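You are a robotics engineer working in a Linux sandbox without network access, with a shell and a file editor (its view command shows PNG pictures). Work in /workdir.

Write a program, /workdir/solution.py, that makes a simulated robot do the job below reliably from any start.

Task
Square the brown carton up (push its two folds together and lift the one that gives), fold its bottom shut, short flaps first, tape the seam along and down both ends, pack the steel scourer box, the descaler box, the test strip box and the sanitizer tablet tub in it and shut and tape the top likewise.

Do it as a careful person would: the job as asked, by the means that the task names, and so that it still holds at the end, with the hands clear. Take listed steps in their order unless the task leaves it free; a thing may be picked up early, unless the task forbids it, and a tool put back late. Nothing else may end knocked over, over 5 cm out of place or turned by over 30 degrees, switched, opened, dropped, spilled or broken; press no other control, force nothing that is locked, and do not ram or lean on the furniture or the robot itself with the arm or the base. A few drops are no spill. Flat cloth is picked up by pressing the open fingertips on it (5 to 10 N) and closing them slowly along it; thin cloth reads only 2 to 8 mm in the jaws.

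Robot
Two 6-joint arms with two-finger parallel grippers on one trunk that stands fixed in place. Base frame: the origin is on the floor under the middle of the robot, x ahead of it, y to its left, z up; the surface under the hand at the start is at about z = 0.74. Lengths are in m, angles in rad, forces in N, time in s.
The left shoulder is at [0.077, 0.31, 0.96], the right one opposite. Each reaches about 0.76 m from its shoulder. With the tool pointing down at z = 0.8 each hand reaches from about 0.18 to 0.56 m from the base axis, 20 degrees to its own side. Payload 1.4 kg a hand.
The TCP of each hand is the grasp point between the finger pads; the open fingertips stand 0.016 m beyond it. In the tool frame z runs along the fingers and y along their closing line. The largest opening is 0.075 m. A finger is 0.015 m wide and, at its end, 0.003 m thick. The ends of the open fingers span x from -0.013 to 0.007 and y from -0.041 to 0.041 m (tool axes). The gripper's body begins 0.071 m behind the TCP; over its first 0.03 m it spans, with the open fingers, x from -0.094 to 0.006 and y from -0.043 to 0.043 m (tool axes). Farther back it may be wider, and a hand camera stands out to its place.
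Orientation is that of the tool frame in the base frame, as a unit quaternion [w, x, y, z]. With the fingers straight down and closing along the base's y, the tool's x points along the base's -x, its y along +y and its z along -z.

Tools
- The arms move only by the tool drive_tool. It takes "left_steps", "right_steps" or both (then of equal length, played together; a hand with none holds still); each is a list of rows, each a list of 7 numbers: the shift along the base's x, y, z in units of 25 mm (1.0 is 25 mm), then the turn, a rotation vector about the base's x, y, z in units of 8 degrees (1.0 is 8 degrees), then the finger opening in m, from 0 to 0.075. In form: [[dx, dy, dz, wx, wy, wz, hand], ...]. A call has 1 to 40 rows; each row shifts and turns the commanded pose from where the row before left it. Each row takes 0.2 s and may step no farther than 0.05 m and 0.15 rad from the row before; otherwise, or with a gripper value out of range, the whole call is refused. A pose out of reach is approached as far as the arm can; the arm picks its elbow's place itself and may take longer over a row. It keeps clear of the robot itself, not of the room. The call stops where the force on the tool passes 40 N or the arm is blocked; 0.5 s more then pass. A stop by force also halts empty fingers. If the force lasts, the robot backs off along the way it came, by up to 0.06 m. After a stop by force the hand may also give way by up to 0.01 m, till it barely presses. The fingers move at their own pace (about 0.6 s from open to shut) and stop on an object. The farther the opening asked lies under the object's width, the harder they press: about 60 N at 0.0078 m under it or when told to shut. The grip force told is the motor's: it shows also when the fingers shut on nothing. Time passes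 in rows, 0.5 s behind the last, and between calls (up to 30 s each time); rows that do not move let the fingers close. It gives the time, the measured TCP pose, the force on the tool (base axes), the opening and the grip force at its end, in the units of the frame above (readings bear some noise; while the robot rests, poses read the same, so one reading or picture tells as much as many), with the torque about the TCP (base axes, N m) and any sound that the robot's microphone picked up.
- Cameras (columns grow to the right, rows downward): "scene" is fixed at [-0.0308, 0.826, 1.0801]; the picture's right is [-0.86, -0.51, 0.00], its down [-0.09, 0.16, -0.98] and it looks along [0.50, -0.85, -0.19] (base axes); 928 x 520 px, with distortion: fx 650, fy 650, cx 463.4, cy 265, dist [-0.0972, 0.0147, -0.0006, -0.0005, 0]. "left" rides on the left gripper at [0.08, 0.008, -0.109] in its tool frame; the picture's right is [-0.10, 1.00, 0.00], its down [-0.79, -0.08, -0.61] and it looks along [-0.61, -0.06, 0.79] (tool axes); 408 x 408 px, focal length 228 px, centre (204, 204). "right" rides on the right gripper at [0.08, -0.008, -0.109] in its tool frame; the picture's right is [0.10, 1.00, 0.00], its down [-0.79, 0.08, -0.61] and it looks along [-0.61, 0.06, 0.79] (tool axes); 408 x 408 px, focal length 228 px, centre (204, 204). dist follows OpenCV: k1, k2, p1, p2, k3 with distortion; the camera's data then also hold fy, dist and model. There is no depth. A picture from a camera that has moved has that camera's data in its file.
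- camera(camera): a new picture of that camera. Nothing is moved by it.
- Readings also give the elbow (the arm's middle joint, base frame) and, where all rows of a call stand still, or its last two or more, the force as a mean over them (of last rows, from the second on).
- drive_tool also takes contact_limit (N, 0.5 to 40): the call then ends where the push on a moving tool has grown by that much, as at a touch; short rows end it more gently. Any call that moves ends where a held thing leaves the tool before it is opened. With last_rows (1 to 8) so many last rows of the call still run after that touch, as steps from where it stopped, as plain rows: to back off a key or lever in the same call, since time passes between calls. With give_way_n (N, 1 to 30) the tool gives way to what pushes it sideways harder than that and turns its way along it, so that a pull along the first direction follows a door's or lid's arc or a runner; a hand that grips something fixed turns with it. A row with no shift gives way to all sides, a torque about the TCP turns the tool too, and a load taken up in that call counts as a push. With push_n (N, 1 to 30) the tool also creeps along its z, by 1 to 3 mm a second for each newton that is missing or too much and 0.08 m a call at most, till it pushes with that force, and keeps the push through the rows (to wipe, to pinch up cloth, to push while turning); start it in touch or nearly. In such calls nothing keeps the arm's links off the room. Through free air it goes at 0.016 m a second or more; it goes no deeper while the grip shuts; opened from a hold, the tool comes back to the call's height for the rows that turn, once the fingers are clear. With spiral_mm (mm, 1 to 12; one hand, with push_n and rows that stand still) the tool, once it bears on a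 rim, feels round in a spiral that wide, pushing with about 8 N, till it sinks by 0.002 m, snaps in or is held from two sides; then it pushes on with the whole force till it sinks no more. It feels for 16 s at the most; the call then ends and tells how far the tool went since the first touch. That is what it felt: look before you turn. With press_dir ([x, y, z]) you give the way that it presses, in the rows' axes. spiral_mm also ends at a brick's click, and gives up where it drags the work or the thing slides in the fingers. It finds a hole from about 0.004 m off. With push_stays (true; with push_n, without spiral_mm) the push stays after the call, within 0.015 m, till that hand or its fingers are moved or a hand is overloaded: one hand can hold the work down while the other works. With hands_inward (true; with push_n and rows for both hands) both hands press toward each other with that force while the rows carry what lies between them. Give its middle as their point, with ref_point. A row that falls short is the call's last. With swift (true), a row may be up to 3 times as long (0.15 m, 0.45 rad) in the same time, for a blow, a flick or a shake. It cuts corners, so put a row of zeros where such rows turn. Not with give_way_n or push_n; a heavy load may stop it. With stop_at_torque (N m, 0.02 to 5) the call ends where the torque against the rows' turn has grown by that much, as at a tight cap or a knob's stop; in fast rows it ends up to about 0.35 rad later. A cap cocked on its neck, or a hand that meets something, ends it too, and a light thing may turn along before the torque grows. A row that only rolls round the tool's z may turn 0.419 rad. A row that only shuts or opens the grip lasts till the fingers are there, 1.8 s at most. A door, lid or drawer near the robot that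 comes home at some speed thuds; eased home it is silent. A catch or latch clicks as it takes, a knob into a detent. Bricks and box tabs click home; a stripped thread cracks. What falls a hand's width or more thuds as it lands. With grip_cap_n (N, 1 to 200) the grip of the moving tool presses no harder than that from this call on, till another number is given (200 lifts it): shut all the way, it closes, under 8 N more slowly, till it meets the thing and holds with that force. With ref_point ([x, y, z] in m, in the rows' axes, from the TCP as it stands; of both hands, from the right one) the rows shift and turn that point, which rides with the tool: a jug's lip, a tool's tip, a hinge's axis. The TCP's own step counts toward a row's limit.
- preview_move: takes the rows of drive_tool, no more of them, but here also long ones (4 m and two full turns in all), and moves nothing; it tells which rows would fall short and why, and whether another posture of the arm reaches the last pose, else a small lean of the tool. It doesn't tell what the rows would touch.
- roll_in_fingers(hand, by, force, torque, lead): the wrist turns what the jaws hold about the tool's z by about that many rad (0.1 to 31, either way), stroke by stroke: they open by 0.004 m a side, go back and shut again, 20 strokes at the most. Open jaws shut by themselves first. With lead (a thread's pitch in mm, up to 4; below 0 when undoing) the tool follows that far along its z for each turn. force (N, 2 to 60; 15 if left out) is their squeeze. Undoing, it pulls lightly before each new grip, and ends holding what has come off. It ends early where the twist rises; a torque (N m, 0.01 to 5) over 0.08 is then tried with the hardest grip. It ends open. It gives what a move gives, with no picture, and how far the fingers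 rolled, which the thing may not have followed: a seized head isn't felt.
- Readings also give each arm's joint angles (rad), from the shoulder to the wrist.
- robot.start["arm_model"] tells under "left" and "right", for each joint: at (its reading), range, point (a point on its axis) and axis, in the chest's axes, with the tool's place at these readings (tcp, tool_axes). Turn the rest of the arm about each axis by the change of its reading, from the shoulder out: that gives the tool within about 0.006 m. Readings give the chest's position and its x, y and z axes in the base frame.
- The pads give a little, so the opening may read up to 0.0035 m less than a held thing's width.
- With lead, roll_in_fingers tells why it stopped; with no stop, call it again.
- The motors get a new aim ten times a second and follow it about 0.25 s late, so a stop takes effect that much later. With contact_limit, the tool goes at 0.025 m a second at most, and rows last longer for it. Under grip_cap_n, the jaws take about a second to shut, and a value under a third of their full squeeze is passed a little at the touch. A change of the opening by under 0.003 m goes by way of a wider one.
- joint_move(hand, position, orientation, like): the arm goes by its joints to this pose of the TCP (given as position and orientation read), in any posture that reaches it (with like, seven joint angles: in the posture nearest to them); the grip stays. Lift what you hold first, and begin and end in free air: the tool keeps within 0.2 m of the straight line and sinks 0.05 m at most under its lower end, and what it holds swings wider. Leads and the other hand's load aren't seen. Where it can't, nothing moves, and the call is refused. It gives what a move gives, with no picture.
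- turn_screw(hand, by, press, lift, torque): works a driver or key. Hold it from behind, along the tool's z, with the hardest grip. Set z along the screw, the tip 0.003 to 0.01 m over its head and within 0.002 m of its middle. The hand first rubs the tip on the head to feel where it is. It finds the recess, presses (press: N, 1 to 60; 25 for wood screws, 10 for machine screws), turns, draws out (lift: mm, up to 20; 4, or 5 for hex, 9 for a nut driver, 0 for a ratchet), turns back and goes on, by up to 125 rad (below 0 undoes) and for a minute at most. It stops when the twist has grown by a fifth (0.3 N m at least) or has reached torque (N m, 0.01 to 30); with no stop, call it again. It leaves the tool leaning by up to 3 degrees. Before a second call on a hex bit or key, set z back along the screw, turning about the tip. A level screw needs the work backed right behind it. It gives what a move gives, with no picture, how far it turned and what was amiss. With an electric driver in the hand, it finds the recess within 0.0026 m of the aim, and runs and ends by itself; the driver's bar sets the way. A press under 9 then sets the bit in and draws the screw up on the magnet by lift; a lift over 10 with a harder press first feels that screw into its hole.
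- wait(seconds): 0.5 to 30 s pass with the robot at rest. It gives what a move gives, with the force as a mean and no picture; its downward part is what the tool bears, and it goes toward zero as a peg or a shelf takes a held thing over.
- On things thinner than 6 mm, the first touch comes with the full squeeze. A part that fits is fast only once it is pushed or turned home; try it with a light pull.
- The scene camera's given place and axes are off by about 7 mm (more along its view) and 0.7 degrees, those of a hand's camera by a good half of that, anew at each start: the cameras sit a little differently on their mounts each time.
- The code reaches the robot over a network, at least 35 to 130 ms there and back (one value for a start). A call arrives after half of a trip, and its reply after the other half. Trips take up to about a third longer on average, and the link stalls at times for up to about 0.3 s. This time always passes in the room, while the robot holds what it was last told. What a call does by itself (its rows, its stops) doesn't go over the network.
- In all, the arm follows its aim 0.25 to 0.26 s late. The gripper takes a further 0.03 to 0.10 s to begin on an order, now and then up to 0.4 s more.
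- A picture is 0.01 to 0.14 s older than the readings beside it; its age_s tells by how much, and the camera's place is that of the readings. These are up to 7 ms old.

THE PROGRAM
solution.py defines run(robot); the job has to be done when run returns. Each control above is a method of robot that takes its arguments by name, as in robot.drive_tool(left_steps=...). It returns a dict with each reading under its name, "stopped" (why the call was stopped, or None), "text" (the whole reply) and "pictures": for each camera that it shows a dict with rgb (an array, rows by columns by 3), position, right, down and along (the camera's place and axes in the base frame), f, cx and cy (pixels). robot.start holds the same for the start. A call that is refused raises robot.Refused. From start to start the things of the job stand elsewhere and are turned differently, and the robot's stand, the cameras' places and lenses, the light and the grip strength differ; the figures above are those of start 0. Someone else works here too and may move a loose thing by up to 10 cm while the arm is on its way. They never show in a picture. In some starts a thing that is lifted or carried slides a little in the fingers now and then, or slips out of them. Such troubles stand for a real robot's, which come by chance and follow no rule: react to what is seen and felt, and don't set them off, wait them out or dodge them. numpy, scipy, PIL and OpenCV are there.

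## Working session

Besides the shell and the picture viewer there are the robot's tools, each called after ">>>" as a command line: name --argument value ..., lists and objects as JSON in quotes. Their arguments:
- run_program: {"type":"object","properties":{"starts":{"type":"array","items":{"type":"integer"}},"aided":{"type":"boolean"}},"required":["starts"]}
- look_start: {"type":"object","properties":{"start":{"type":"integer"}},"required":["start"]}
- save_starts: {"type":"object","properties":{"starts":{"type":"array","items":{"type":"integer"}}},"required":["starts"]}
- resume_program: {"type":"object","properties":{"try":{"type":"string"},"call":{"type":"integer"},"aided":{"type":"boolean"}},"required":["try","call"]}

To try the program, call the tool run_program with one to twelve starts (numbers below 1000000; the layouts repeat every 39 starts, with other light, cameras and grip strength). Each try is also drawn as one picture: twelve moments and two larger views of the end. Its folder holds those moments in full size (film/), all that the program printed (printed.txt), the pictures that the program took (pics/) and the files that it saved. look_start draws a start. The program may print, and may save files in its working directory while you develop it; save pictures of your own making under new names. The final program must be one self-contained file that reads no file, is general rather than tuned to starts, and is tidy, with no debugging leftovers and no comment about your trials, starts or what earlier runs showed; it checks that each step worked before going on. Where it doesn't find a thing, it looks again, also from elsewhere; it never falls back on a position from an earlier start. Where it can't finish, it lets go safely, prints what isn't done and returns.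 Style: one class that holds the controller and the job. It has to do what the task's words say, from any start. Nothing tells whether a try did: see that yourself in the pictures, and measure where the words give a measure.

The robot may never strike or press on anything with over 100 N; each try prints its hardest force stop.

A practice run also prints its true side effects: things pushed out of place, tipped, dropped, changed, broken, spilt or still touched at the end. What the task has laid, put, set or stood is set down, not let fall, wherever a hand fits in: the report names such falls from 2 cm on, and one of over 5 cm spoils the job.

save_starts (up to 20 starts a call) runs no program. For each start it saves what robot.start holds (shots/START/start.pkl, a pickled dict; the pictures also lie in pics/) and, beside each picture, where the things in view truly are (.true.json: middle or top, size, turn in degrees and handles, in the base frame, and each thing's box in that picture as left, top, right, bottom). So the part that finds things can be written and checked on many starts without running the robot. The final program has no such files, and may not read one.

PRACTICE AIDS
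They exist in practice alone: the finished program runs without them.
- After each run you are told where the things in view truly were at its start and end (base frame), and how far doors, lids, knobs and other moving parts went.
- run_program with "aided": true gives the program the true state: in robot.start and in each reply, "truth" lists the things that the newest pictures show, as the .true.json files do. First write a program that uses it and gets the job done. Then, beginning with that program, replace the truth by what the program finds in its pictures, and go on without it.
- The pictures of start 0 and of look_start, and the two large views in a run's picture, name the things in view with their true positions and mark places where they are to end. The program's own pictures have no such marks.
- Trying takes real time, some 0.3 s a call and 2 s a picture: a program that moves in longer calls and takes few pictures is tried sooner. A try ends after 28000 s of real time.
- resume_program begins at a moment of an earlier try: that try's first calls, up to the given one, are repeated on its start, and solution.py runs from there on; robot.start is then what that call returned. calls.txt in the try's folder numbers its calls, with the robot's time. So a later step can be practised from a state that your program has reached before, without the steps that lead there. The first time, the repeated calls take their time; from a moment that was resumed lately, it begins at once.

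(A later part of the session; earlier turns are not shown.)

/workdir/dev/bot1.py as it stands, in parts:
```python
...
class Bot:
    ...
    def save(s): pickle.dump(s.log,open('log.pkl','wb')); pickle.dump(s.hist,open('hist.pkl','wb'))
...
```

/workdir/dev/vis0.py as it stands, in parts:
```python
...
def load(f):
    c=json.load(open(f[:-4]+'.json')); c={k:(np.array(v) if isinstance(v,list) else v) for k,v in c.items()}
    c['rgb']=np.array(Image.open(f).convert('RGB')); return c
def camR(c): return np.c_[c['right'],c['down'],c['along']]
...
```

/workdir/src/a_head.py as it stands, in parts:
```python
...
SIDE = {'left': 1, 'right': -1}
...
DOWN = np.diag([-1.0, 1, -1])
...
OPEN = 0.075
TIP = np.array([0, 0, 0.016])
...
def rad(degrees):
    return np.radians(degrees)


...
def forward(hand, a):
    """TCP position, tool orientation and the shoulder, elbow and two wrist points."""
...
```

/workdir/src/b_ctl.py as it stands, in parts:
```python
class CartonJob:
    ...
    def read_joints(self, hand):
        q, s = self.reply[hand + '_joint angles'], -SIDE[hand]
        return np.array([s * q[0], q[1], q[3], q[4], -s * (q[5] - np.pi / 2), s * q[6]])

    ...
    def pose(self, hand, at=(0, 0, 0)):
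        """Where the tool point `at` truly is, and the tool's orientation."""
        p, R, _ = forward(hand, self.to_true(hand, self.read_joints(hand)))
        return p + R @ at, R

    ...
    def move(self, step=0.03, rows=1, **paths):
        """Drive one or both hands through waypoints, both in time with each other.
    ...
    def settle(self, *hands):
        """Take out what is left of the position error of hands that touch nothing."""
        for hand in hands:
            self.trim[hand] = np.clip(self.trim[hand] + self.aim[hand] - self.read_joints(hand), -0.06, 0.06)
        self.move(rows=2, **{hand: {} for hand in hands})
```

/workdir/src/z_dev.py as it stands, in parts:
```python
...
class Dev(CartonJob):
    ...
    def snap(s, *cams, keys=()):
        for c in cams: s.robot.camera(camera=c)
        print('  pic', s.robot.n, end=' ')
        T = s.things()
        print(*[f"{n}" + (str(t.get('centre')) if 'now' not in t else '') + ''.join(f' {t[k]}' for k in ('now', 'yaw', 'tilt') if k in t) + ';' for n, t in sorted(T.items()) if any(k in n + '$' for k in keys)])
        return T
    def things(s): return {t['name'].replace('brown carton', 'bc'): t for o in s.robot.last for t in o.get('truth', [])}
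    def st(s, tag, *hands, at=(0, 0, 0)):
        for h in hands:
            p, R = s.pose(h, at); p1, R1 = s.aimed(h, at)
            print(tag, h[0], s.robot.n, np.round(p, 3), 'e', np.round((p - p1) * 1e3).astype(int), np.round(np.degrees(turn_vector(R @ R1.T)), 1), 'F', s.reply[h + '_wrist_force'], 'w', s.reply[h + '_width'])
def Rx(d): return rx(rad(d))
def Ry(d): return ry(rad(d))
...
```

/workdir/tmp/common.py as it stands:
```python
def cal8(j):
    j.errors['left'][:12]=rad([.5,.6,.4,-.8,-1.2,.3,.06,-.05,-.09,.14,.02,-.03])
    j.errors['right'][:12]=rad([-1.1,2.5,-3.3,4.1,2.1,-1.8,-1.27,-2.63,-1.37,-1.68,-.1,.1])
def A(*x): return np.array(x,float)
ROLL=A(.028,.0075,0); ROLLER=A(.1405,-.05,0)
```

>>> resume_program --try "018_start8" --call 24 --aided true

```text
start 8: the program ran to its end; ended at 51 s after 12 calls; force stops 0; side effects: none; picture: runs/022_start8/film.png
truly, at the start (base frame, m): brown carton middle [0.39, -0.165, 0.742], turned -90.0 degrees; steel scourer box middle [0.263, 0.018, 0.762], turned 106.0 degrees; brown carton inside top [0.34, -0.165, 0.828], turned -90.0 degrees; descaler box middle [0.454, 0.034, 0.758], turned -130.0 degrees; test strip box middle [0.321, 0.119, 0.753], turned -21.0 degrees; sanitizer tablet tub middle [0.557, 0.027, 0.762], turned -147.0 degrees; brown carton front bottom flap middle [0.291, -0.165, 0.742], turned to 0.0 degrees (shut 90.0, open 0.0); brown carton left bottom flap middle [0.295, -0.13, 0.749], turned to 0.0 degrees (shut 90.0, open 0.0); brown carton back bottom flap middle [0.291, -0.335, 0.752], turned to 0.0 degrees (shut 90.0, open 0.0); brown carton left wall middle [0.39, -0.13, 0.749], turned to 2.0 degrees (shut 90.0, open 0.0); brown carton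 back wall middle [0.39, -0.335, 0.752], turned to 178.0 degrees (shut 90.0, open 0.0); brown carton front top flap middle [0.489, -0.165, 0.742], turned to 0.0 degrees (shut 90.0, open 0.0); brown carton left top flap middle [0.485, -0.13, 0.749], turned to 0.0 degrees (shut 90.0, open 0.0); brown carton back top flap middle [0.489, -0.335, 0.752], turned to 0.0 degrees (shut 90.0, open 0.0); blue tea towel middle [0.382, 0.302, 0.764], its own corners [[0.32, 0.398, 0.742], [0.338, 0.267, 0.741], [0.362, 0.2, 0.742], [0.518, 0.381, 0.742]], 27% lying open; red tape gun middle [0.399, -0.54, 0.769], turned 0.0 degrees
truly, at the end (base frame, m): brown carton middle [0.388, -0.163, 0.742], turned -90.0 degrees; steel scourer box middle [0.262, 0.02, 0.762], turned 106.0 degrees; brown carton inside top [0.339, -0.163, 0.828], turned -90.0 degrees; descaler box middle [0.454, 0.034, 0.758], turned -130.0 degrees; test strip box middle [0.321, 0.119, 0.753], turned -21.0 degrees; sanitizer tablet tub middle [0.557, 0.027, 0.762], turned -147.0 degrees; brown carton left wall middle [0.388, -0.128, 0.749], turned to 2.0 degrees (shut 90.0, open 0.0); brown carton left bottom flap middle [0.293, -0.128, 0.749], turned to 0.0 degrees (shut 90.0, open 0.0); brown carton front bottom flap middle [0.289, -0.163, 0.742], turned to 0.0 degrees (shut 90.0, open 0.0); brown carton left top flap middle [0.483, -0.127, 0.749], turned to 0.0 degrees (shut 90.0, open 0.0); brown carton front top flap middle [0.487, -0.162, 0.742], turned to 0.0 degrees (shut 90.0, open 0.0); red tape gun middle [0.414, -0.589, 0.769], turned 35.0 degrees; brown carton back wall middle [0.389, -0.333, 0.752], turned to 178.0 degrees (shut 90.0, open 0.0); brown carton back bottom flap middle [0.29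, -0.333, 0.752], turned to 0.0 degrees (shut 90.0, open 0.0); brown carton back top flap middle [0.488, -0.332, 0.752], turned to 0.0 degrees (shut 90.0, open 0.0); brown carton right wall middle [0.39, -0.368, 0.745], turned to 2.0 degrees (shut 90.0, open 0.0)
truly, parts that move: brown carton front bottom flap turns from 90 (shut) to 0 (open) degrees: 0 at the start, 0 to 0 on the way, 0 at the end; brown carton left bottom flap turns from 90 (shut) to 0 (open) degrees: 0 at the start, 0 to 0 on the way, 0 at the end; brown carton back bottom flap turns from 90 (shut) to 0 (open) degrees: 0 at the start, 0 to 0 on the way, 0 at the end; brown carton left wall turns from 90 (shut) to 0 (open) degrees: 2 at the start, 2 to 2 on the way, 2 at the end; brown carton back wall turns from 90 (shut) to 0 (open) degrees: 178 at the start, 178 to 178 on the way, 178 at the end; brown carton front top flap turns from 90 (shut) to 0 (open) degrees: 0 at the start, 0 to 0 on the way, 0 at the end; brown carton left top flap turns from 90 (shut) to 0 (open) degrees: 0 at the start, 0 to 0 on the way, 0 at the end; brown carton back top flap turns from 90 (shut) to 0 (open) degrees: 0 at the start, 0 to 0 on the way, 0 at the end
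0 0 no
-15 0 no
-30 0 no
-45 0 no
-60 0 no
0 -15 [ 1.8 -1.3 -0.3] [0.8, 0.3, 2.6] [ 0.5  0.5 -4.8] [0.3, 0.6, 4.2] [-0.26  0.  ]
0 -30 [ 0.2 -0.2 -0.6] [0.1, -0.4, 1.0] [-0.1  0.4 -3.2] [-0.7, 1.9, 8.0] [-0.51  0.  ]
0 -45 [0.3 0.  7.2] [-2.0, 3.0, 10.2] [-0.5  0.9  6.2] [0.2, 0.3, 14.7] [-0.71  0.  ]
0 15 no
0 30 no
15 0 no
30 0 no
```

```bash
cd /workdir; cat tmp/common.py - <<'E' | ./b.sh
RESUME=('018_start8','gunturned')
def script(j):
    OT=A(0,-.0375,.016); x=.39
    RL=Rx(-30)@Ry(-22)@DOWN; RR=Rx(20)@DOWN
    j.move(right=dict(p=[x,-.475,.785],R=RR,w=OPEN,at=OT),left=dict(p=[x,-.036,.79],R=RL,w=0,at=TIP))
    j.move(right=dict(p=[x,-.475,.734],at=OT),left=dict(p=[x,-.036,.732],at=TIP),step=.005)
    j.move(right=dict(F=[0,0,-3],at=OT),left=dict(F=[0,0,-4],at=TIP))
    j.st('touch','right',at=OT); j.st('touch','left',at=TIP)
    z0=j.pose('right',OT)[0][2]; j.snap('right','left')
    yC=-.452
    for dz in (.002,.004,.006,.008,.010):
        j.move(right=dict(p=[x,yC-.015,z0+dz],at=OT,F=[0,0,0]),step=.005); j.settle('right'); 
        j.move(right=dict(p=[x,yC+.008,z0+dz],at=OT),step=.004); a=j.pose('right',OT)[0]
        j.move(right=dict(F=[0,7,0],at=OT)); b=j.pose('right',OT)[0]; yC=b[1]
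        j.move(right=dict(p=[x,yC,z0+dz],F=[0,12,0],at=OT),left=dict(F=[0,-10,-5],at=TIP)); c=j.pose('right',OT)[0]
        j.move(right=dict(p=[x,yC,z0+dz+.012],at=OT),step=.005)
        print('dz',dz,np.round(a-[0,0,z0],4),np.round(b-[0,0,z0],4),np.round(c-[0,0,z0],4),end=' ')
        for F in (14,18,22):
            ok=j.move(right=[dict(F=[0,F,0],at=OT),{},{}],left=dict(F=[0,-F+2,-5],at=TIP))
            j.robot.camera(camera='right'); T=j.things(); print('%.0fN:%.1f'%(-j.reply['right_wrist_force'][1],180-T['bc back wall']['now']),end=' ')
            if T['bc back wall']['now']<175 or not ok: break
        print(j.robot.n,np.round(j.pose('right',OT)[0]-[0,0,z0],4),np.round(j.pose('left',TIP)[0],4),T['bc back wall']['centre'])
        if not ok: break
        j.move(right=dict(F=[0,3,0],at=OT),left=dict(F=[0,0,-4],at=TIP))
        j.move(right=[dict(p=[x,yC,z0+dz],at=OT),dict(p=[x,yC-.015,z0+dz],at=OT,F=[0,0,0])],step=.01)
E
```

```text
(no output)
```

>>> resume_program --try "018_start8" --call 24 --aided true

```text
start 8: the program ran to its end; ended at 120 s after 75 calls; force stops 0; side effects: carton is still touched; picture: runs/023_start8/film.png
truly, at the start (base frame, m): brown carton middle [0.39, -0.165, 0.742], turned -90.0 degrees; steel scourer box middle [0.263, 0.018, 0.762], turned 106.0 degrees; brown carton inside top [0.34, -0.165, 0.828], turned -90.0 degrees; descaler box middle [0.454, 0.034, 0.758], turned -130.0 degrees; test strip box middle [0.321, 0.119, 0.753], turned -21.0 degrees; sanitizer tablet tub middle [0.557, 0.027, 0.762], turned -147.0 degrees; brown carton front bottom flap middle [0.291, -0.165, 0.742], turned to 0.0 degrees (shut 90.0, open 0.0); brown carton left bottom flap middle [0.295, -0.13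, 0.749], turned to 0.0 degrees (shut 90.0, open 0.0); brown carton back bottom flap middle [0.291, -0.335, 0.752], turned to 0.0 degrees (shut 90.0, open 0.0); brown carton left wall middle [0.39, -0.13, 0.749], turned to 2.0 degrees (shut 90.0, open 0.0); brown carton back wall middle [0.39, -0.335, 0.752], turned to 178.0 degrees (shut 90.0, open 0.0); brown carton front top flap middle [0.489, -0.165, 0.742], turned to 0.0 degrees (shut 90.0, open 0.0); brown carton left top flap middle [0.485, -0.13, 0.749], turned to 0.0 degrees (shut 90.0, open 0.0); brown carton back top flap middle [0.489, -0.335, 0.752], turned to 0.0 degrees (shut 90.0, open 0.0); blue tea towel middle [0.382, 0.302, 0.764], its own corners [[0.32, 0.398, 0.742], [0.338, 0.267, 0.741], [0.362, 0.2, 0.742], [0.518, 0.381, 0.742]], 27% lying open; red tape gun middle [0.399, -0.54, 0.769], turned 0.0 degrees
truly, at the end (base frame, m): brown carton middle [0.395, -0.158, 0.742], turned -87.0 degrees; steel scourer box middle [0.263, 0.018, 0.762], turned 106.0 degrees; brown carton inside top [0.346, -0.161, 0.828], turned -87.0 degrees; descaler box middle [0.454, 0.034, 0.758], turned -130.0 degrees; test strip box middle [0.321, 0.119, 0.753], turned -21.0 degrees; sanitizer tablet tub middle [0.557, 0.027, 0.762], turned -147.0 degrees; brown carton right wall middle [0.407, -0.363, 0.745], turned to 2.0 degrees (shut 90.0, open 0.0); brown carton left wall middle [0.393, -0.123, 0.749], turned to 2.0 degrees (shut 90.0, open 0.0); brown carton back wall middle [0.405, -0.328, 0.752], turned to 178.0 degrees (shut 90.0, open 0.0); brown carton right bottom flap middle [0.312, -0.369, 0.745], turned to -0.0 degrees (shut 90.0, open 0.0); brown carton back bottom flap middle [0.306, -0.334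, 0.752], turned to 0.0 degrees (shut 90.0, open 0.0); brown carton left bottom flap middle [0.298, -0.129, 0.749], turned to 0.0 degrees (shut 90.0, open 0.0); brown carton left top flap middle [0.488, -0.118, 0.749], turned to 0.0 degrees (shut 90.0, open 0.0); red tape gun middle [0.414, -0.589, 0.769], turned 35.0 degrees; brown carton back top flap middle [0.504, -0.322, 0.752], turned to 0.0 degrees (shut 90.0, open 0.0); brown carton front bottom flap middle [0.297, -0.164, 0.742], turned to 0.0 degrees (shut 90.0, open 0.0)
truly, parts that move: brown carton front bottom flap turns from 90 (shut) to 0 (open) degrees: 0 at the start, 0 to 0 on the way, 0 at the end; brown carton left bottom flap turns from 90 (shut) to 0 (open) degrees: 0 at the start, 0 to 0 on the way, 0 at the end; brown carton back bottom flap turns from 90 (shut) to 0 (open) degrees: 0 at the start, 0 to 0 on the way, 0 at the end; brown carton left wall turns from 90 (shut) to 0 (open) degrees: 2 at the start, 2 to 2 on the way, 2 at the end; brown carton back wall turns from 90 (shut) to 0 (open) degrees: 178 at the start, 178 to 178 on the way, 178 at the end; brown carton front top flap turns from 90 (shut) to 0 (open) degrees: 0 at the start, 0 to 0 on the way, 0 at the end; brown carton left top flap turns from 90 (shut) to 0 (open) degrees: 0 at the start, 0 to 0 on the way, 0 at the end; brown carton back top flap turns from 90 (shut) to 0 (open) degrees: 0 at the start, 0 to 0 on the way, 0 at the end
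touch r 27 [ 0.396 -0.473  0.744] e [ 6  2 10] [ 0.3 -1.7  0.4] F [-1.2, -0.3, 10.4] w 0.0746
touch l 27 [ 0.39  -0.035  0.737] e [0 1 5] [-0.6  0.1  0.7] F [-0.9, 2.7, 10.9] w 0.0
  pic 29 
dz 0.002 [ 0.3881 -0.4531  0.0018] [ 0.3889 -0.446   0.0023] [ 0.3885 -0.4448  0.002 ] 14N:2.0 18N:2.0 22N:2.0 41 [ 0.387  -0.4407  0.0131] [ 0.3873 -0.0418  0.7405] [0.39, -0.327, 0.759]
dz 0.004 [ 0.3901 -0.449   0.0026] [ 0.3894 -0.4456  0.0024] [ 0.3952 -0.4448  0.0051] 13N:2.0 18N:2.0 21N:2.0 55 [ 0.3896 -0.441   0.0148] [ 0.3879 -0.042   0.7411] [0.393, -0.327, 0.76]
dz 0.006 [ 0.3876 -0.4489  0.0021] [ 0.3878 -0.4461  0.0021] [ 0.3933 -0.4445  0.0071] 13N:2.0 16N:2.0 20N:2.0 69 [ 0.388  -0.4414  0.0171] [ 0.3885 -0.0419  0.7409] [0.394, -0.327, 0.762]
dz 0.008 [ 0.3888 -0.4494  0.0024] [ 0.389  -0.4462  0.0023] [ 0.3942 -0.4452  0.0076] 13N:2.0 15N:2.0 21N:2.0 83 [ 0.3888 -0.4415  0.0195] [ 0.388  -0.0424  0.7404] [0.4, -0.327, 0.763]
dz 0.01 [ 0.3915 -0.4499  0.0029] [ 0.3909 -0.4467  0.0024] [ 0.3918 -0.446   0.0094] 13N:2.0 17N:2.0 20N:2.0 97 [ 0.3869 -0.4424  0.0182] [ 0.389  -0.0427  0.7411] [0.403, -0.327, 0.763]
```

```bash
cd /workdir; cat tmp/common.py - <<'E' | ./b.sh
RESUME=None
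def script(j):
    global LAG
    LAG=LAG*0; log=[]
    for q in ([0,10,95,70,0,0],[15,40,70,45,20,30],[-10,-25,130,60,-30,-40],[10,25,80,10,40,60],[0,55,45,30,-20,0],[5,-5,100,-30,0,0]):
        q=rad(q); Q={'left':q*[-1,1,1,1,-1,-1],'right':q}
        if forward('right',q)[0][2]<.84: print('low',q,forward('right',q)[0]); continue
        for k,d in enumerate((-5,0,-.7,-1.4,-2.1,-2.8,-3.5,-7,-6.3,-5.6,-4.9,-4.2,-3.5,0,0)):
            sg=A(1,-1,-1,-1,1,1)
            j.move(**{h:dict(q=Q[h]+rad(d)*sg) for h in SIDE},rows=2)
            for h in SIDE: log.append((h,k,j.aim[h],j.read_joints(h),j.reply[h+'_wrist_force'],j.reply[h+'_ft_torque']))
    pickle.dump(log,open('fr.pkl','wb'))
E
```

```text
(no output)
```

>>> run_program --starts '[8,3]' --aided true

```text
start 8: the program ran to its end; ended at 107 s after 90 calls; force stops 0; side effects: none; picture: runs/024_start8/film.png
truly, at the start (base frame, m): brown carton middle [0.39, -0.165, 0.742], turned -90.0 degrees; steel scourer box middle [0.263, 0.018, 0.762], turned 106.0 degrees; brown carton inside top [0.34, -0.165, 0.828], turned -90.0 degrees; descaler box middle [0.454, 0.034, 0.758], turned -130.0 degrees; test strip box middle [0.321, 0.119, 0.753], turned -21.0 degrees; sanitizer tablet tub middle [0.557, 0.027, 0.762], turned -147.0 degrees; brown carton front bottom flap middle [0.291, -0.165, 0.742], turned to 0.0 degrees (shut 90.0, open 0.0); brown carton left bottom flap middle [0.295, -0.13, 0.749], turned to 0.0 degrees (shut 90.0, open 0.0); brown carton back bottom flap middle [0.291, -0.335, 0.752], turned to 0.0 degrees (shut 90.0, open 0.0); brown carton left wall middle [0.39, -0.13, 0.749], turned to 2.0 degrees (shut 90.0, open 0.0); brown carton back wall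 middle [0.39, -0.335, 0.752], turned to 178.0 degrees (shut 90.0, open 0.0); brown carton front top flap middle [0.489, -0.165, 0.742], turned to 0.0 degrees (shut 90.0, open 0.0); brown carton left top flap middle [0.485, -0.13, 0.749], turned to 0.0 degrees (shut 90.0, open 0.0); brown carton back top flap middle [0.489, -0.335, 0.752], turned to 0.0 degrees (shut 90.0, open 0.0); blue tea towel middle [0.382, 0.302, 0.764], its own corners [[0.32, 0.398, 0.742], [0.338, 0.267, 0.741], [0.362, 0.2, 0.742], [0.518, 0.381, 0.742]], 27% lying open; red tape gun middle [0.399, -0.54, 0.769], turned 0.0 degrees
truly, at the end (base frame, m): brown carton middle [0.39, -0.165, 0.742], turned -90.0 degrees; steel scourer box middle [0.263, 0.018, 0.762], turned 106.0 degrees; brown carton inside top [0.34, -0.165, 0.828], turned -90.0 degrees; descaler box middle [0.454, 0.034, 0.758], turned -130.0 degrees; test strip box middle [0.321, 0.119, 0.753], turned -21.0 degrees; sanitizer tablet tub middle [0.557, 0.027, 0.762], turned -147.0 degrees
truly, parts that move: brown carton front bottom flap turns from 90 (shut) to 0 (open) degrees: 0 at the start, 0 to 0 on the way, 0 at the end; brown carton left bottom flap turns from 90 (shut) to 0 (open) degrees: 0 at the start, 0 to 0 on the way, 0 at the end; brown carton back bottom flap turns from 90 (shut) to 0 (open) degrees: 0 at the start, 0 to 0 on the way, 0 at the end; brown carton left wall turns from 90 (shut) to 0 (open) degrees: 2 at the start, 2 to 2 on the way, 2 at the end; brown carton back wall turns from 90 (shut) to 0 (open) degrees: 178 at the start, 178 to 178 on the way, 178 at the end; brown carton front top flap turns from 90 (shut) to 0 (open) degrees: 0 at the start, 0 to 0 on the way, 0 at the end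; brown carton left top flap turns from 90 (shut) to 0 (open) degrees: 0 at the start, 0 to 0 on the way, 0 at the end; brown carton back top flap turns from 90 (shut) to 0 (open) degrees: 0 at the start, 0 to 0 on the way, 0 at the end

start 3: the program ran to its end; ended at 108 s after 90 calls; force stops 0; side effects: none; picture: runs/024_start3/film.png
truly, at the start (base frame, m): brown carton middle [0.34, -0.165, 0.742], turned -90.0 degrees; steel scourer box middle [0.192, 0.04, 0.762], turned 178.0 degrees; brown carton inside top [0.29, -0.165, 0.828], turned -90.0 degrees; descaler box middle [0.37, 0.012, 0.758], turned 173.0 degrees; test strip box middle [0.31, 0.125, 0.753], turned -51.0 degrees; sanitizer tablet tub middle [0.525, 0.105, 0.762], turned -16.0 degrees; brown carton back wall middle [0.34, -0.335, 0.752], turned to 178.0 degrees (shut 90.0, open 0.0); blue tea towel middle [0.332, 0.302, 0.764], its own corners [[0.27, 0.398, 0.742], [0.288, 0.267, 0.741], [0.312, 0.2, 0.742], [0.468, 0.381, 0.742]], 27% lying open; brown carton back bottom flap middle [0.241, -0.335, 0.752], turned to 0.0 degrees (shut 90.0, open 0.0); brown carton left wall middle [0.34, -0.13, 0.749], turned to 2.0 degrees (shut 90.0, open 0.0); brown carton front bottom flap middle [0.241, -0.165, 0.742], turned to 0.0 degrees (shut 90.0, open 0.0); brown carton left bottom flap middle [0.245, -0.13, 0.749], turned to 0.0 degrees (shut 90.0, open 0.0); brown carton back top flap middle [0.439, -0.335, 0.752], turned to 0.0 degrees (shut 90.0, open 0.0); brown carton front top flap middle [0.439, -0.165, 0.742], turned to 0.0 degrees (shut 90.0, open 0.0); brown carton left top flap middle [0.435, -0.13, 0.749], turned to 0.0 degrees (shut 90.0, open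 0.0); red tape gun middle [0.349, -0.54, 0.769], turned 0.0 degrees
truly, at the end (base frame, m): brown carton middle [0.34, -0.165, 0.742], turned -90.0 degrees; steel scourer box middle [0.192, 0.04, 0.762], turned 178.0 degrees; brown carton inside top [0.29, -0.165, 0.828], turned -90.0 degrees; descaler box middle [0.421, 0.024, 0.758], turned 172.0 degrees; test strip box middle [0.31, 0.125, 0.753], turned -51.0 degrees; sanitizer tablet tub middle [0.525, 0.105, 0.762], turned -16.0 degrees
truly, parts that move: brown carton back wall turns from 90 (shut) to 0 (open) degrees: 178 at the start, 178 to 178 on the way, 178 at the end; brown carton back bottom flap turns from 90 (shut) to 0 (open) degrees: 0 at the start, 0 to 0 on the way, 0 at the end; brown carton left wall turns from 90 (shut) to 0 (open) degrees: 2 at the start, 2 to 2 on the way, 2 at the end; brown carton front bottom flap turns from 90 (shut) to 0 (open) degrees: 0 at the start, 0 to 0 on the way, 0 at the end; brown carton left bottom flap turns from 90 (shut) to 0 (open) degrees: 0 at the start, 0 to 0 on the way, 0 at the end; brown carton back top flap turns from 90 (shut) to 0 (open) degrees: 0 at the start, 0 to 0 on the way, 0 at the end; brown carton front top flap turns from 90 (shut) to 0 (open) degrees: 0 at the start, 0 to 0 on the way, 0 at the end; brown carton left top flap turns from 90 (shut) to 0 (open) degrees: 0 at the start, 0 to 0 on the way, 0 at the end
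```

```bash
cd /workdir; python3 - <<'E'
import pickle,numpy as np
np.set_printoptions(precision=2,suppress=True,linewidth=200)
sg=np.array([1,-1,-1,-1,1,1])
for s in (8,3):
  L=pickle.load(open(f'runs/024_start{s}/fr.pkl','rb'))
  for h in ('left','right'):
    l=[x for x in L if x[0]==h]
    E=np.degrees(np.array([x[3]-x[2] for x in l])).reshape(-1,15,6)
    if s==8 and h=='right': print(E[0].T[:4]); print(E[1].T[:4])
    for i,e in enumerate(E):
        up=e[[1,13]].mean(0); dn=e[[6,7]].mean(0)
        print(s,h[0],i,'half',(dn-up)/2*sg,'bias',(dn+up)/2)
E
```

```text
8 l 0 half [0.29 0.93 0.65 0.69 0.78 0.79] bias [-0.05 -0.08  0.09  0.01 -0.13 -0.18]
8 l 1 half [0.25 0.99 1.05 0.49 0.83 0.85] bias [ 0.04  0.12 -0.    0.06  0.13  0.08]
8 l 2 half [0.36 0.28 0.85 0.76 0.83 0.66] bias [ 0.13 -0.03  0.1   0.2  -0.08  0.11]
8 l 3 half [0.25 1.21 0.45 1.12 0.88 0.62] bias [-0.07 -0.05  0.2  -0.06  0.12 -0.09]
8 l 4 half [0.12 1.29 0.15 1.15 0.76 0.61] bias [-0.02  0.    0.6  -0.24  0.03  0.  ]
8 l 5 half [0.35 0.51 0.91 0.83 0.52 0.79] bias [ 0.13 -0.09  0.16  0.06 -0.21  0.05]
[[ 0.42 -0.4   0.01  0.2   0.32  0.28  0.29  0.12 -0.4  -0.7  -0.6  -0.61 -0.68 -0.17 -0.17]
 [-1.19  0.08 -0.62 -1.09 -1.1  -1.   -1.12 -1.07 -0.37  0.33  0.91  0.81  1.    0.89  0.89]
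 [-0.08  1.2   0.5  -0.09 -0.73 -0.8  -0.52 -0.19  0.51  0.93  0.83  1.18  1.08  0.28  0.28]
 [ 0.52  0.7  -0.23 -0.58 -0.48 -0.49 -0.51 -0.91  0.02  0.6   0.9   0.51  0.53  0.99  0.99]]
[[-0.37 -0.22  0.08  0.32  0.22  0.18  0.3   0.02 -0.39 -0.29 -0.42 -0.31 -0.33 -0.1  -0.1 ]
 [-0.6   1.6   0.9   0.31 -0.39 -0.97 -1.27 -0.82 -0.18  0.52  1.11  1.69  1.71  1.48  1.48]
 [ 0.29  0.47 -0.11 -0.01 -0.48 -0.21 -0.79 -0.68  0.02 -0.08  0.5   0.63  0.81  0.07  0.07]
 [ 1.28  0.89  0.02 -0.68 -0.92 -0.87 -0.72 -0.49  0.32  0.91  0.52  0.99  0.72  0.72  0.72]]
8 r 0 half [0.25 0.79 0.55 0.78 0.73 0.69] bias [-0.04 -0.31  0.19  0.07 -0.02 -0.2 ]
8 r 1 half [0.16 1.29 0.51 0.71 0.71 0.79] bias [ 0.    0.25 -0.23  0.1  -0.05  0.04]
8 r 2 half [0.33 0.49 0.78 0.82 0.82 0.66] bias [-0.24 -0.1   0.23 -0.06  0.07 -0.3 ]
8 r 3 half [0.09 0.89 0.93 0.72 0.82 0.78] bias [ 0.06  0.01 -0.03  0.11 -0.17  0.02]
8 r 4 half [0.15 1.34 0.19 0.91 0.63 0.88] bias [ 0.06  0.59 -0.27  0.35  0.08  0.13]
8 r 5 half [0.3  0.71 0.66 0.86 0.61 0.75] bias [-0.05 -0.06  0.09  0.    0.11  0.06]
3 l 0 half [0.25 0.92 0.56 0.88 0.82 0.68] bias [ 0.1   0.02  0.15 -0.03 -0.08 -0.07]
3 l 1 half [0.13 1.26 0.39 0.89 1.06 0.68] bias [ 0.01 -0.07  0.34 -0.2   0.08 -0.06]
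3 l 2 half [0.25 0.55 0.69 0.79 1.14 0.65] bias [ 0.1  -0.04  0.    0.34 -0.18 -0.05]
3 l 3 half [0.13 1.06 0.59 0.96 0.96 0.59] bias [ 0.02  0.15 -0.03 -0.13 -0.02 -0.2 ]
3 l 4 half [0.18 1.31 0.75 0.98 0.91 0.78] bias [ 0.03  0.04  0.55  0.02 -0.23 -0.02]
3 l 5 half [0.23 0.55 0.81 0.82 0.89 0.85] bias [ 0.13  0.04 -0.19  0.16 -0.24 -0.01]
3 r 0 half [0.3  0.86 0.55 0.69 0.71 0.76] bias [ 0.1  -0.09  0.11 -0.13  0.09  0.08]
3 r 1 half [0.2  1.04 0.89 0.4  0.66 0.76] bias [-0.04 -0.04  0.21 -0.03 -0.07  0.13]
3 r 2 half [0.23 0.51 0.82 0.71 1.08 0.72] bias [-0.08 -0.17  0.27 -0.06  0.13 -0.13]
3 r 3 half [0.22 1.15 0.53 0.82 0.63 0.71] bias [ 0.02 -0.05  0.28 -0.08 -0.13  0.01]
3 r 4 half [0.1  1.38 0.63 0.85 0.91 0.76] bias [-0.01 -0.03  0.83 -0.25 -0.05  0.02]
3 r 5 half [0.28 0.63 0.76 0.79 0.73 0.75] bias [-0.17 -0.13  0.31 -0.21  0.12  0.2 ]
```

```bash
cd /workdir; cat dev/sil.py; cat dev/vis0.py; cat tmp/cal3.py | head -80; python3 - <<'E'
import cv2,numpy as np
rows=[]
for h in ('right','left'):
    rows.append(np.hstack([cv2.resize(cv2.imread(f'shots/{s}/pics/000_{h}.png')[140:330,80:330],None,fx=1.6,fy=1.6,interpolation=cv2.INTER_CUBIC) for s in (8,3,5)]))
cv2.imwrite('tmp/a.png',np.vstack(rows))
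E
```

```text
import sys; sys.path.insert(0,'/workdir/dev')
from kin import *
from vis0 import *
from scipy.optimize import least_squares
from scipy.ndimage import map_coordinates
import itertools
S8=np.array(list(itertools.product((0,1.),repeat=3)))
def slab(o,a,b,c): return np.array(o)+S8@np.array([a,b,c])
def flat(P=dict(ua=-.12,uc=.29,s=.003,vl=.1415,vs=.1375)):
    ua,uc,s,vl,vs=[P[k] for k in('ua','uc','s','vl','vs')]
    B=[]
    def pan(u0,u1,z0,z1,v):
        B.append(slab([u0,-.055,z0],[u1-u0,0,z1-z0],[0,.11,0],[0,0,.0035]))
        B.append(slab([u0+s,-v,z0],[u1-u0-2*s,0,z1-z0],[0,2*v,0],[0,0,.0035]))
    pan(ua,.12,0,0,vl); pan(.12,uc,0,.006,vs); pan(ua,.05,.004,.010,vs); pan(.05,uc,.010,.010,vl)
    return np.array(B)
def hand_mask(c,h):
    m=np.zeros((408,408),np.uint8)
    P=np.array([(142,165),(110,195),(45,243),(2,300),(60,408),(340,408),(385,298),(272,176),(252,180),(252,300),(205,300),(195,272),(143,268),(151,185)],float)
    if h=='left': P[:,0]=407-P[:,0]
    Q=np.c_[(P-204)/227.7,np.ones(len(P))]
    cv2.fillPoly(m,[np.int32(Q[:,:2]*c['f']+[c['cx'],c['cy']])],1)
    return cv2.dilate(m,np.ones((7,7),np.uint8))
def outline(c,B,step=5):
    uv=proj(c,B); H,W=c['rgb'].shape[:2]; m=np.zeros((2*H,2*W),np.uint8); hs=[]
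    for q in uv:
        i=cv2.convexHull(q.astype(np.float32),returnPoints=False)[:,0]; hs.append(i); cv2.fillConvexPoly(m,np.int32(np.round((q[i]*2)*16)),1,8,4)
    I=[];N=[]
    for k,(q,i) in enumerate(zip(uv,hs)):
        for a,b in zip(i,np.roll(i,-1)):
            d=q[b]-q[a]; L=np.linalg.norm(d); n=min(80,int(L/step))
            if n<1: continue
            for f in (np.arange(n)+.5)/n: I.append((k,a,b,f)); N.append((d[1]/L,-d[0]/L))
    I=np.array(I);N=np.array(N); p=proj(c,pts(B,I))
    ok=(p>3).all(1)&(p[:,0]<W-4)&(p[:,1]<H-4)
    I,N,p=I[ok],N[ok],p[ok]
    t=np.int32(np.round((p+N*.8)*2)); t2=np.int32(np.round((p+N*2.5)*2)); ok=(m[t[:,1],t[:,0]]==0)&(m[t2[:,1],t2[:,0]]==0)
    return I[ok],N[ok],p[ok]
def pts(B,I):
    k,a,b=I[:,:3].astype(int).T; return B[k,a]+I[:,3:]*(B[k,b]-B[k,a])
def score(c):
    f=c['rgb'].astype(np.float32); return (f[...,0]-f[...,2])/(f.sum(2)/3+25)
def edges(S,mask,p,N,rng):
    t=np.arange(-rng-2,rng+2.1,.5); q=p[:,None]+N[:,None]*t[:,None]
    v=map_coordinates(S,[q[...,1],q[...,0]],order=1,mode='nearest'); m=map_coordinates(mask,[q[...,1],q[...,0]],order=0,cval=1)
    g=v[:,:-6]-v[:,6:]; g[(m[:,:-6]|m[:,6:])>0]=0; g[v[:,6:]>.22]=0; tt=t[3:-3]
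    j=np.argmax(g*np.exp(-.5*(tt/rng/1.5)**2),1); r=np.arange(len(p)); G=g[r,j]
    w=np.clip(g-.5*G[:,None],0,None)*(np.abs(tt-tt[j][:,None])<=2.5)
    return (w*tt).sum(1)/(w.sum(1)+1e-9),(G>.25)&(np.abs(tt[j])<rng)
def moved(c,x):
    d=dict(c); d['position']=np.array(c['position'])+x[:3]; d['right'],d['down'],d['along']=(rv(x[3:6])@camR(c)).T; return d
def fit(c,h,B):
    S=score(c); mask=hand_mask(c,h); x=np.zeros(6)
    for rng in (25,15,8,4,3):
        d=moved(c,x); I,N,p=outline(d,B); t,ok=edges(S,mask,p,N,rng); P=pts(B,I[ok]); N=N[ok]; q=p[ok]+N*t[ok,None]
        f=lambda x: np.r_[((proj(moved(c,x),P)-q)*N).sum(1),x[:3]/(.03 if rng<10 else .003),x[3:]/.1]
        r=least_squares(f,x,loss='cauchy' if rng<20 else 'soft_l1',f_scale=max(.7,rng/6)); x=r.x
    C=np.linalg.inv(r.jac.T@r.jac)*.25
    return x,C,np.median(np.abs(r.fun[:-6])),len(P),(P,N,q)
def draw(c,B,q=None,sc=2):
    im=cv2.resize(c['rgb'],None,fx=sc,fy=sc,interpolation=cv2.INTER_CUBIC); I,N,p=outline(c,B,2)
    for u in p: cv2.circle(im,tuple(np.int32(u*sc+sc/2)),1,(0,255,0),-1)
    if q is not None:
        for u in q: cv2.circle(im,tuple(np.int32(u*sc+sc/2)),1,(255,0,255),-1)
    return im
import json,numpy as np,cv2
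from PIL import Image
def load(f):
    c=json.load(open(f[:-4]+'.json')); c={k:(np.array(v) if isinstance(v,list) else v) for k,v in c.items()}
    c['rgb']=np.array(Image.open(f).convert('RGB')); return c
def camR(c): return np.c_[c['right'],c['down'],c['along']]
def proj(c,P):
    Q=(np.asarray(P)-c['position'])@camR(c); x=Q[...,0]/Q[...,2]; y=Q[...,1]/Q[...,2]
    if 'dist' in c:
        k1,k2,p1,p2,k3=c['dist']; r=x*x+y*y; g=1+k1*r+k2*r*r+k3*r**3
        x,y=x*g+2*p1*x*y+p2*(r+2*x*x),y*g+p1*(r+2*y*y)+2*p2*x*y
    return np.stack([c['cx']+c['f']*x,c['cy']+c.get('fy',c['f'])*y],-1)
def ortho(c,z,x0,x1,y0,y1,res,grid=.05):
    X,Y=np.meshgrid(np.arange(x1,x0,-res),np.arange(y1,y0,-res),indexing='ij')
    uv=proj(c,np.stack([X,Y,0*X+z],-1)).astype(np.float32)
    im=cv2.remap(c['rgb'],uv[...,0],uv[...,1],cv2.INTER_CUBIC)
    if grid:
        for x in np.arange(np.ceil(x0/grid)*grid,x1,grid):
            r=int(round((x1-x)/res)); im[r:r+1,::3]=(0,255,255); cv2.putText(im,f'{x:.2f}',(0,r),0,.35,(0,255,255))
        for y in np.arange(np.ceil(y0/grid)*grid,y1,grid):
            r=int(round((y1-y)/res)); im[::3,r:r+1]=(0,255,255); cv2.putText(im,f'{y:.2f}',(r,10),0,.35,(0,255,255))
    return im
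import sys; sys.path.insert(0,'/workdir/dev')
from sil import *
exec(open('tmp/cal2.py').read().split('FR=')[0].split("import *")[1])
FR=np.radians([.3,.9,.9,1.4,.3,1.0])
for s,D in ALL.items():
  for h in SIDE:
    E=[d for d in D if d['h']==h and d['e']<.2 and np.abs(d['x'][3:]).max()<.11]
    for d in E: d['g']=grav(h,d['a'])
    for mode in ('bF','bFC','fbFC','fbFCK','sbFCK'):
        sd=np.r_[[.04]*6,[.005]*3,[.005]*3,[.004]*6,[.01]*6,[.02]*6,.05,.01,.01,.05]
        def f(t):
            out=[]
            for d in E:
                c=moved(d['c'],model(d,t,mode)); 
                if 'F' in mode: c['f']=c['f']*(1+t[30])
                if 'C' in mode: c['cx']+=228*t[31]; c['cy']+=228*t[32]
                if 'K' in mode: c['dist']=[t[33],0,0,0,0]
                P,N,q=d['obs']; out.append(((proj(c,P[::3])-q[::3])*N[::3]).sum(1)*2)
            return np.r_[np.concatenate(out),t/sd]
        r=least_squares(f,np.zeros(34),loss='soft_l1',f_scale=1.5,x_scale=sd); t=r.x
        print(s,h[0],f'{mode:5s} {r.cost:4.0f}','off',np.round(np.degrees(t[:6]),1),'cam',np.round(t[6:9]*1e3,1),np.round(np.degrees(t[9:12]),1),*[np.round(np.degrees(t[k:k+6]),2) for m,k in(('f',12),('b',18),('s',24)) if m in mode],np.round(t[30:],3),'res',np.round(np.median(np.abs(r.fun[:-34]))/2,2))
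```

View /workdir/tmp/a.png

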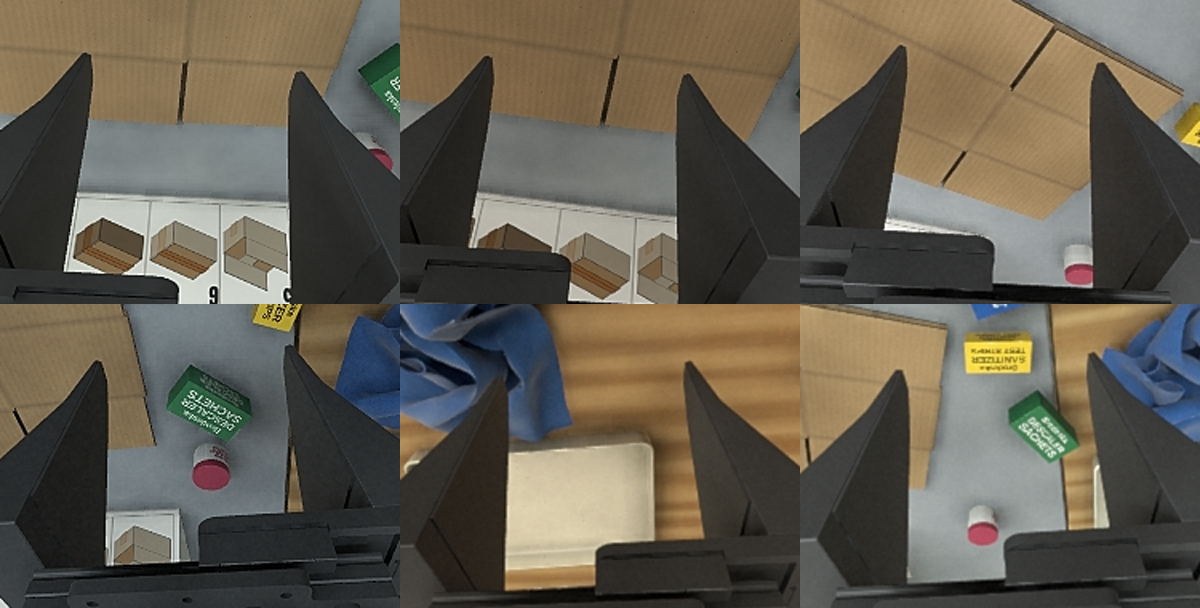

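```bash
cd /workdir; cat > tmp/tips.py <<'E'
import sys; sys.path.insert(0,'/workdir/dev')
from vis0 import *
from scipy.ndimage import map_coordinates
import pickle
from scipy.spatial.transform import Rotation
def dens(P,step=1.):
    out=[];N=[]
    for a,b in zip(P[:-1],P[1:]):
        d=b-a;L=np.linalg.norm(d);n=max(2,int(L/step))
        for f in (np.arange(n)+.5)/n: out.append(a+f*d);N.append([d[1]/L,-d[0]/L])
    return np.array(out),np.array(N)
# outlines relative to the tip, right camera, clockwise on the screen
T=[np.array([(-21,25),(-3,0),(0,0),(2,2),(3,12),(1,27)],float),np.array([(-7,27),(-7,11),(-3.5,1.5),(-1,0),(2,.5),(16,25)],float)]
NOM=[(139,172),(262,183)]
def tips(c,h):
    g=c['rgb'].astype(np.float32).max(2)
    if h=='left': g=g[:,::-1]
    out=[]
    for t,n in zip(T,NOM):
        P,N=dens(t); best=np.array(n,float)
        for rng,st in ((22,1),(1.2,.1)):
            o=np.stack(np.meshgrid(*[np.arange(-rng,rng+.01,st)]*2),-1).reshape(-1,1,2)+best
            s=lambda k: map_coordinates(g,(o+P+k*N)[...,::-1].transpose(2,0,1),order=1)
            a,b=s(1),s(-1); sc=((a-b)/(a+b+20)).mean(1); best=o[sc.argmax(),0]
        if h=='left': best=np.array([407-best[0],best[1]])
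        out.append((*best,sc.max()))
    return np.array(out)
if __name__=='__main__':
  for h in ('right','left'):
    X=[];ims=[]
    for s in range(39):
        c=load(f'shots/{s}/pics/000_{h}.png'); t=tips(c,h); S=pickle.load(open(f'shots/{s}/start.pkl','rb'))
        w,x,y,z=S[h+'_orientation']; R=Rotation.from_quat([x,y,z,w]).as_matrix()
        o=R.T@(c['position']-S[h+'_position']); C=R.T@camR(c)
        d=np.c_[(t[:,:2]-[c['cx'],c['cy']])/c['f'],[1,1]]@C.T
        ys=np.sign(d[:,1])*.0375; P=o+d*((ys-o[1])/d[:,1])[:,None]
        X.append(np.r_[((t[:,:2]-[c['cx'],c['cy']])/c['f']).ravel(),t[:,2],c['f'],c['cx'],c['cy'],o,Rotation.from_matrix(C).as_rotvec()])
        if s<10:
            im=cv2.resize(c['rgb'],None,fx=4,fy=4,interpolation=cv2.INTER_CUBIC)
            for tt,u in zip(T,t):
                q=tt*[-1 if h=='left' else 1,1]+u[:2]; cv2.polylines(im,[np.int32((q+.5)*4)],False,(255,0,0))
            ims.append(np.vstack([im[int(u[1]*4)-20:int(u[1]*4)+120,int(u[0]*4)-60:int(u[0]*4)+60] for u in t]))
    X=np.array(X); ok=X[:,4:6].min(1)>.2; np.set_printoptions(precision=4,suppress=True,linewidth=200)
    print(h,ok.sum(),X[ok].mean(0),X[ok].std(0),sep='\n'); m=X[ok].mean(0)
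    C=Rotation.from_rotvec(m[12:15]).as_matrix(); d=np.c_[m[:4].reshape(2,2),[1,1]]@C.T; o=m[9:12]
    print(o+d*((np.sign(d[:,1])*.0375-o[1])/d[:,1])[:,None])
    Image.fromarray(np.hstack(ims)).save(f'tmp/{h}.png')
  Image.fromarray(np.vstack([np.array(Image.open(f'tmp/{h}.png')) for h in ('right','left')])).save('tmp/a.png')
E
python3 tmp/tips.py
```

```text
right
38
[ -0.2733  -0.1464   0.2721  -0.0997   0.3314   0.3042 227.7    204.     204.       0.0801  -0.0079  -0.1099  -0.534   -0.4837   1.4154]
[0.016  0.018  0.0166 0.0166 0.0419 0.0393 0.     0.     0.     0.0005 0.0004 0.0002 0.0014 0.0013 0.0011]
[[ 0.011  -0.0375  0.0067]
 [ 0.0092  0.0375  0.0097]]
left
29
[  0.2553  -0.1401  -0.2811  -0.0949   0.2991   0.3334 227.7    204.     204.       0.0801   0.0078  -0.1094  -0.4966  -0.5479   1.6013]
[0.0217 0.0244 0.0192 0.0215 0.0487 0.0665 0.     0.     0.     0.0008 0.0004 0.0006 0.0012 0.0015 0.0011]
[[ 0.004   0.0375  0.0177]
 [ 0.011  -0.0375  0.0061]]
```

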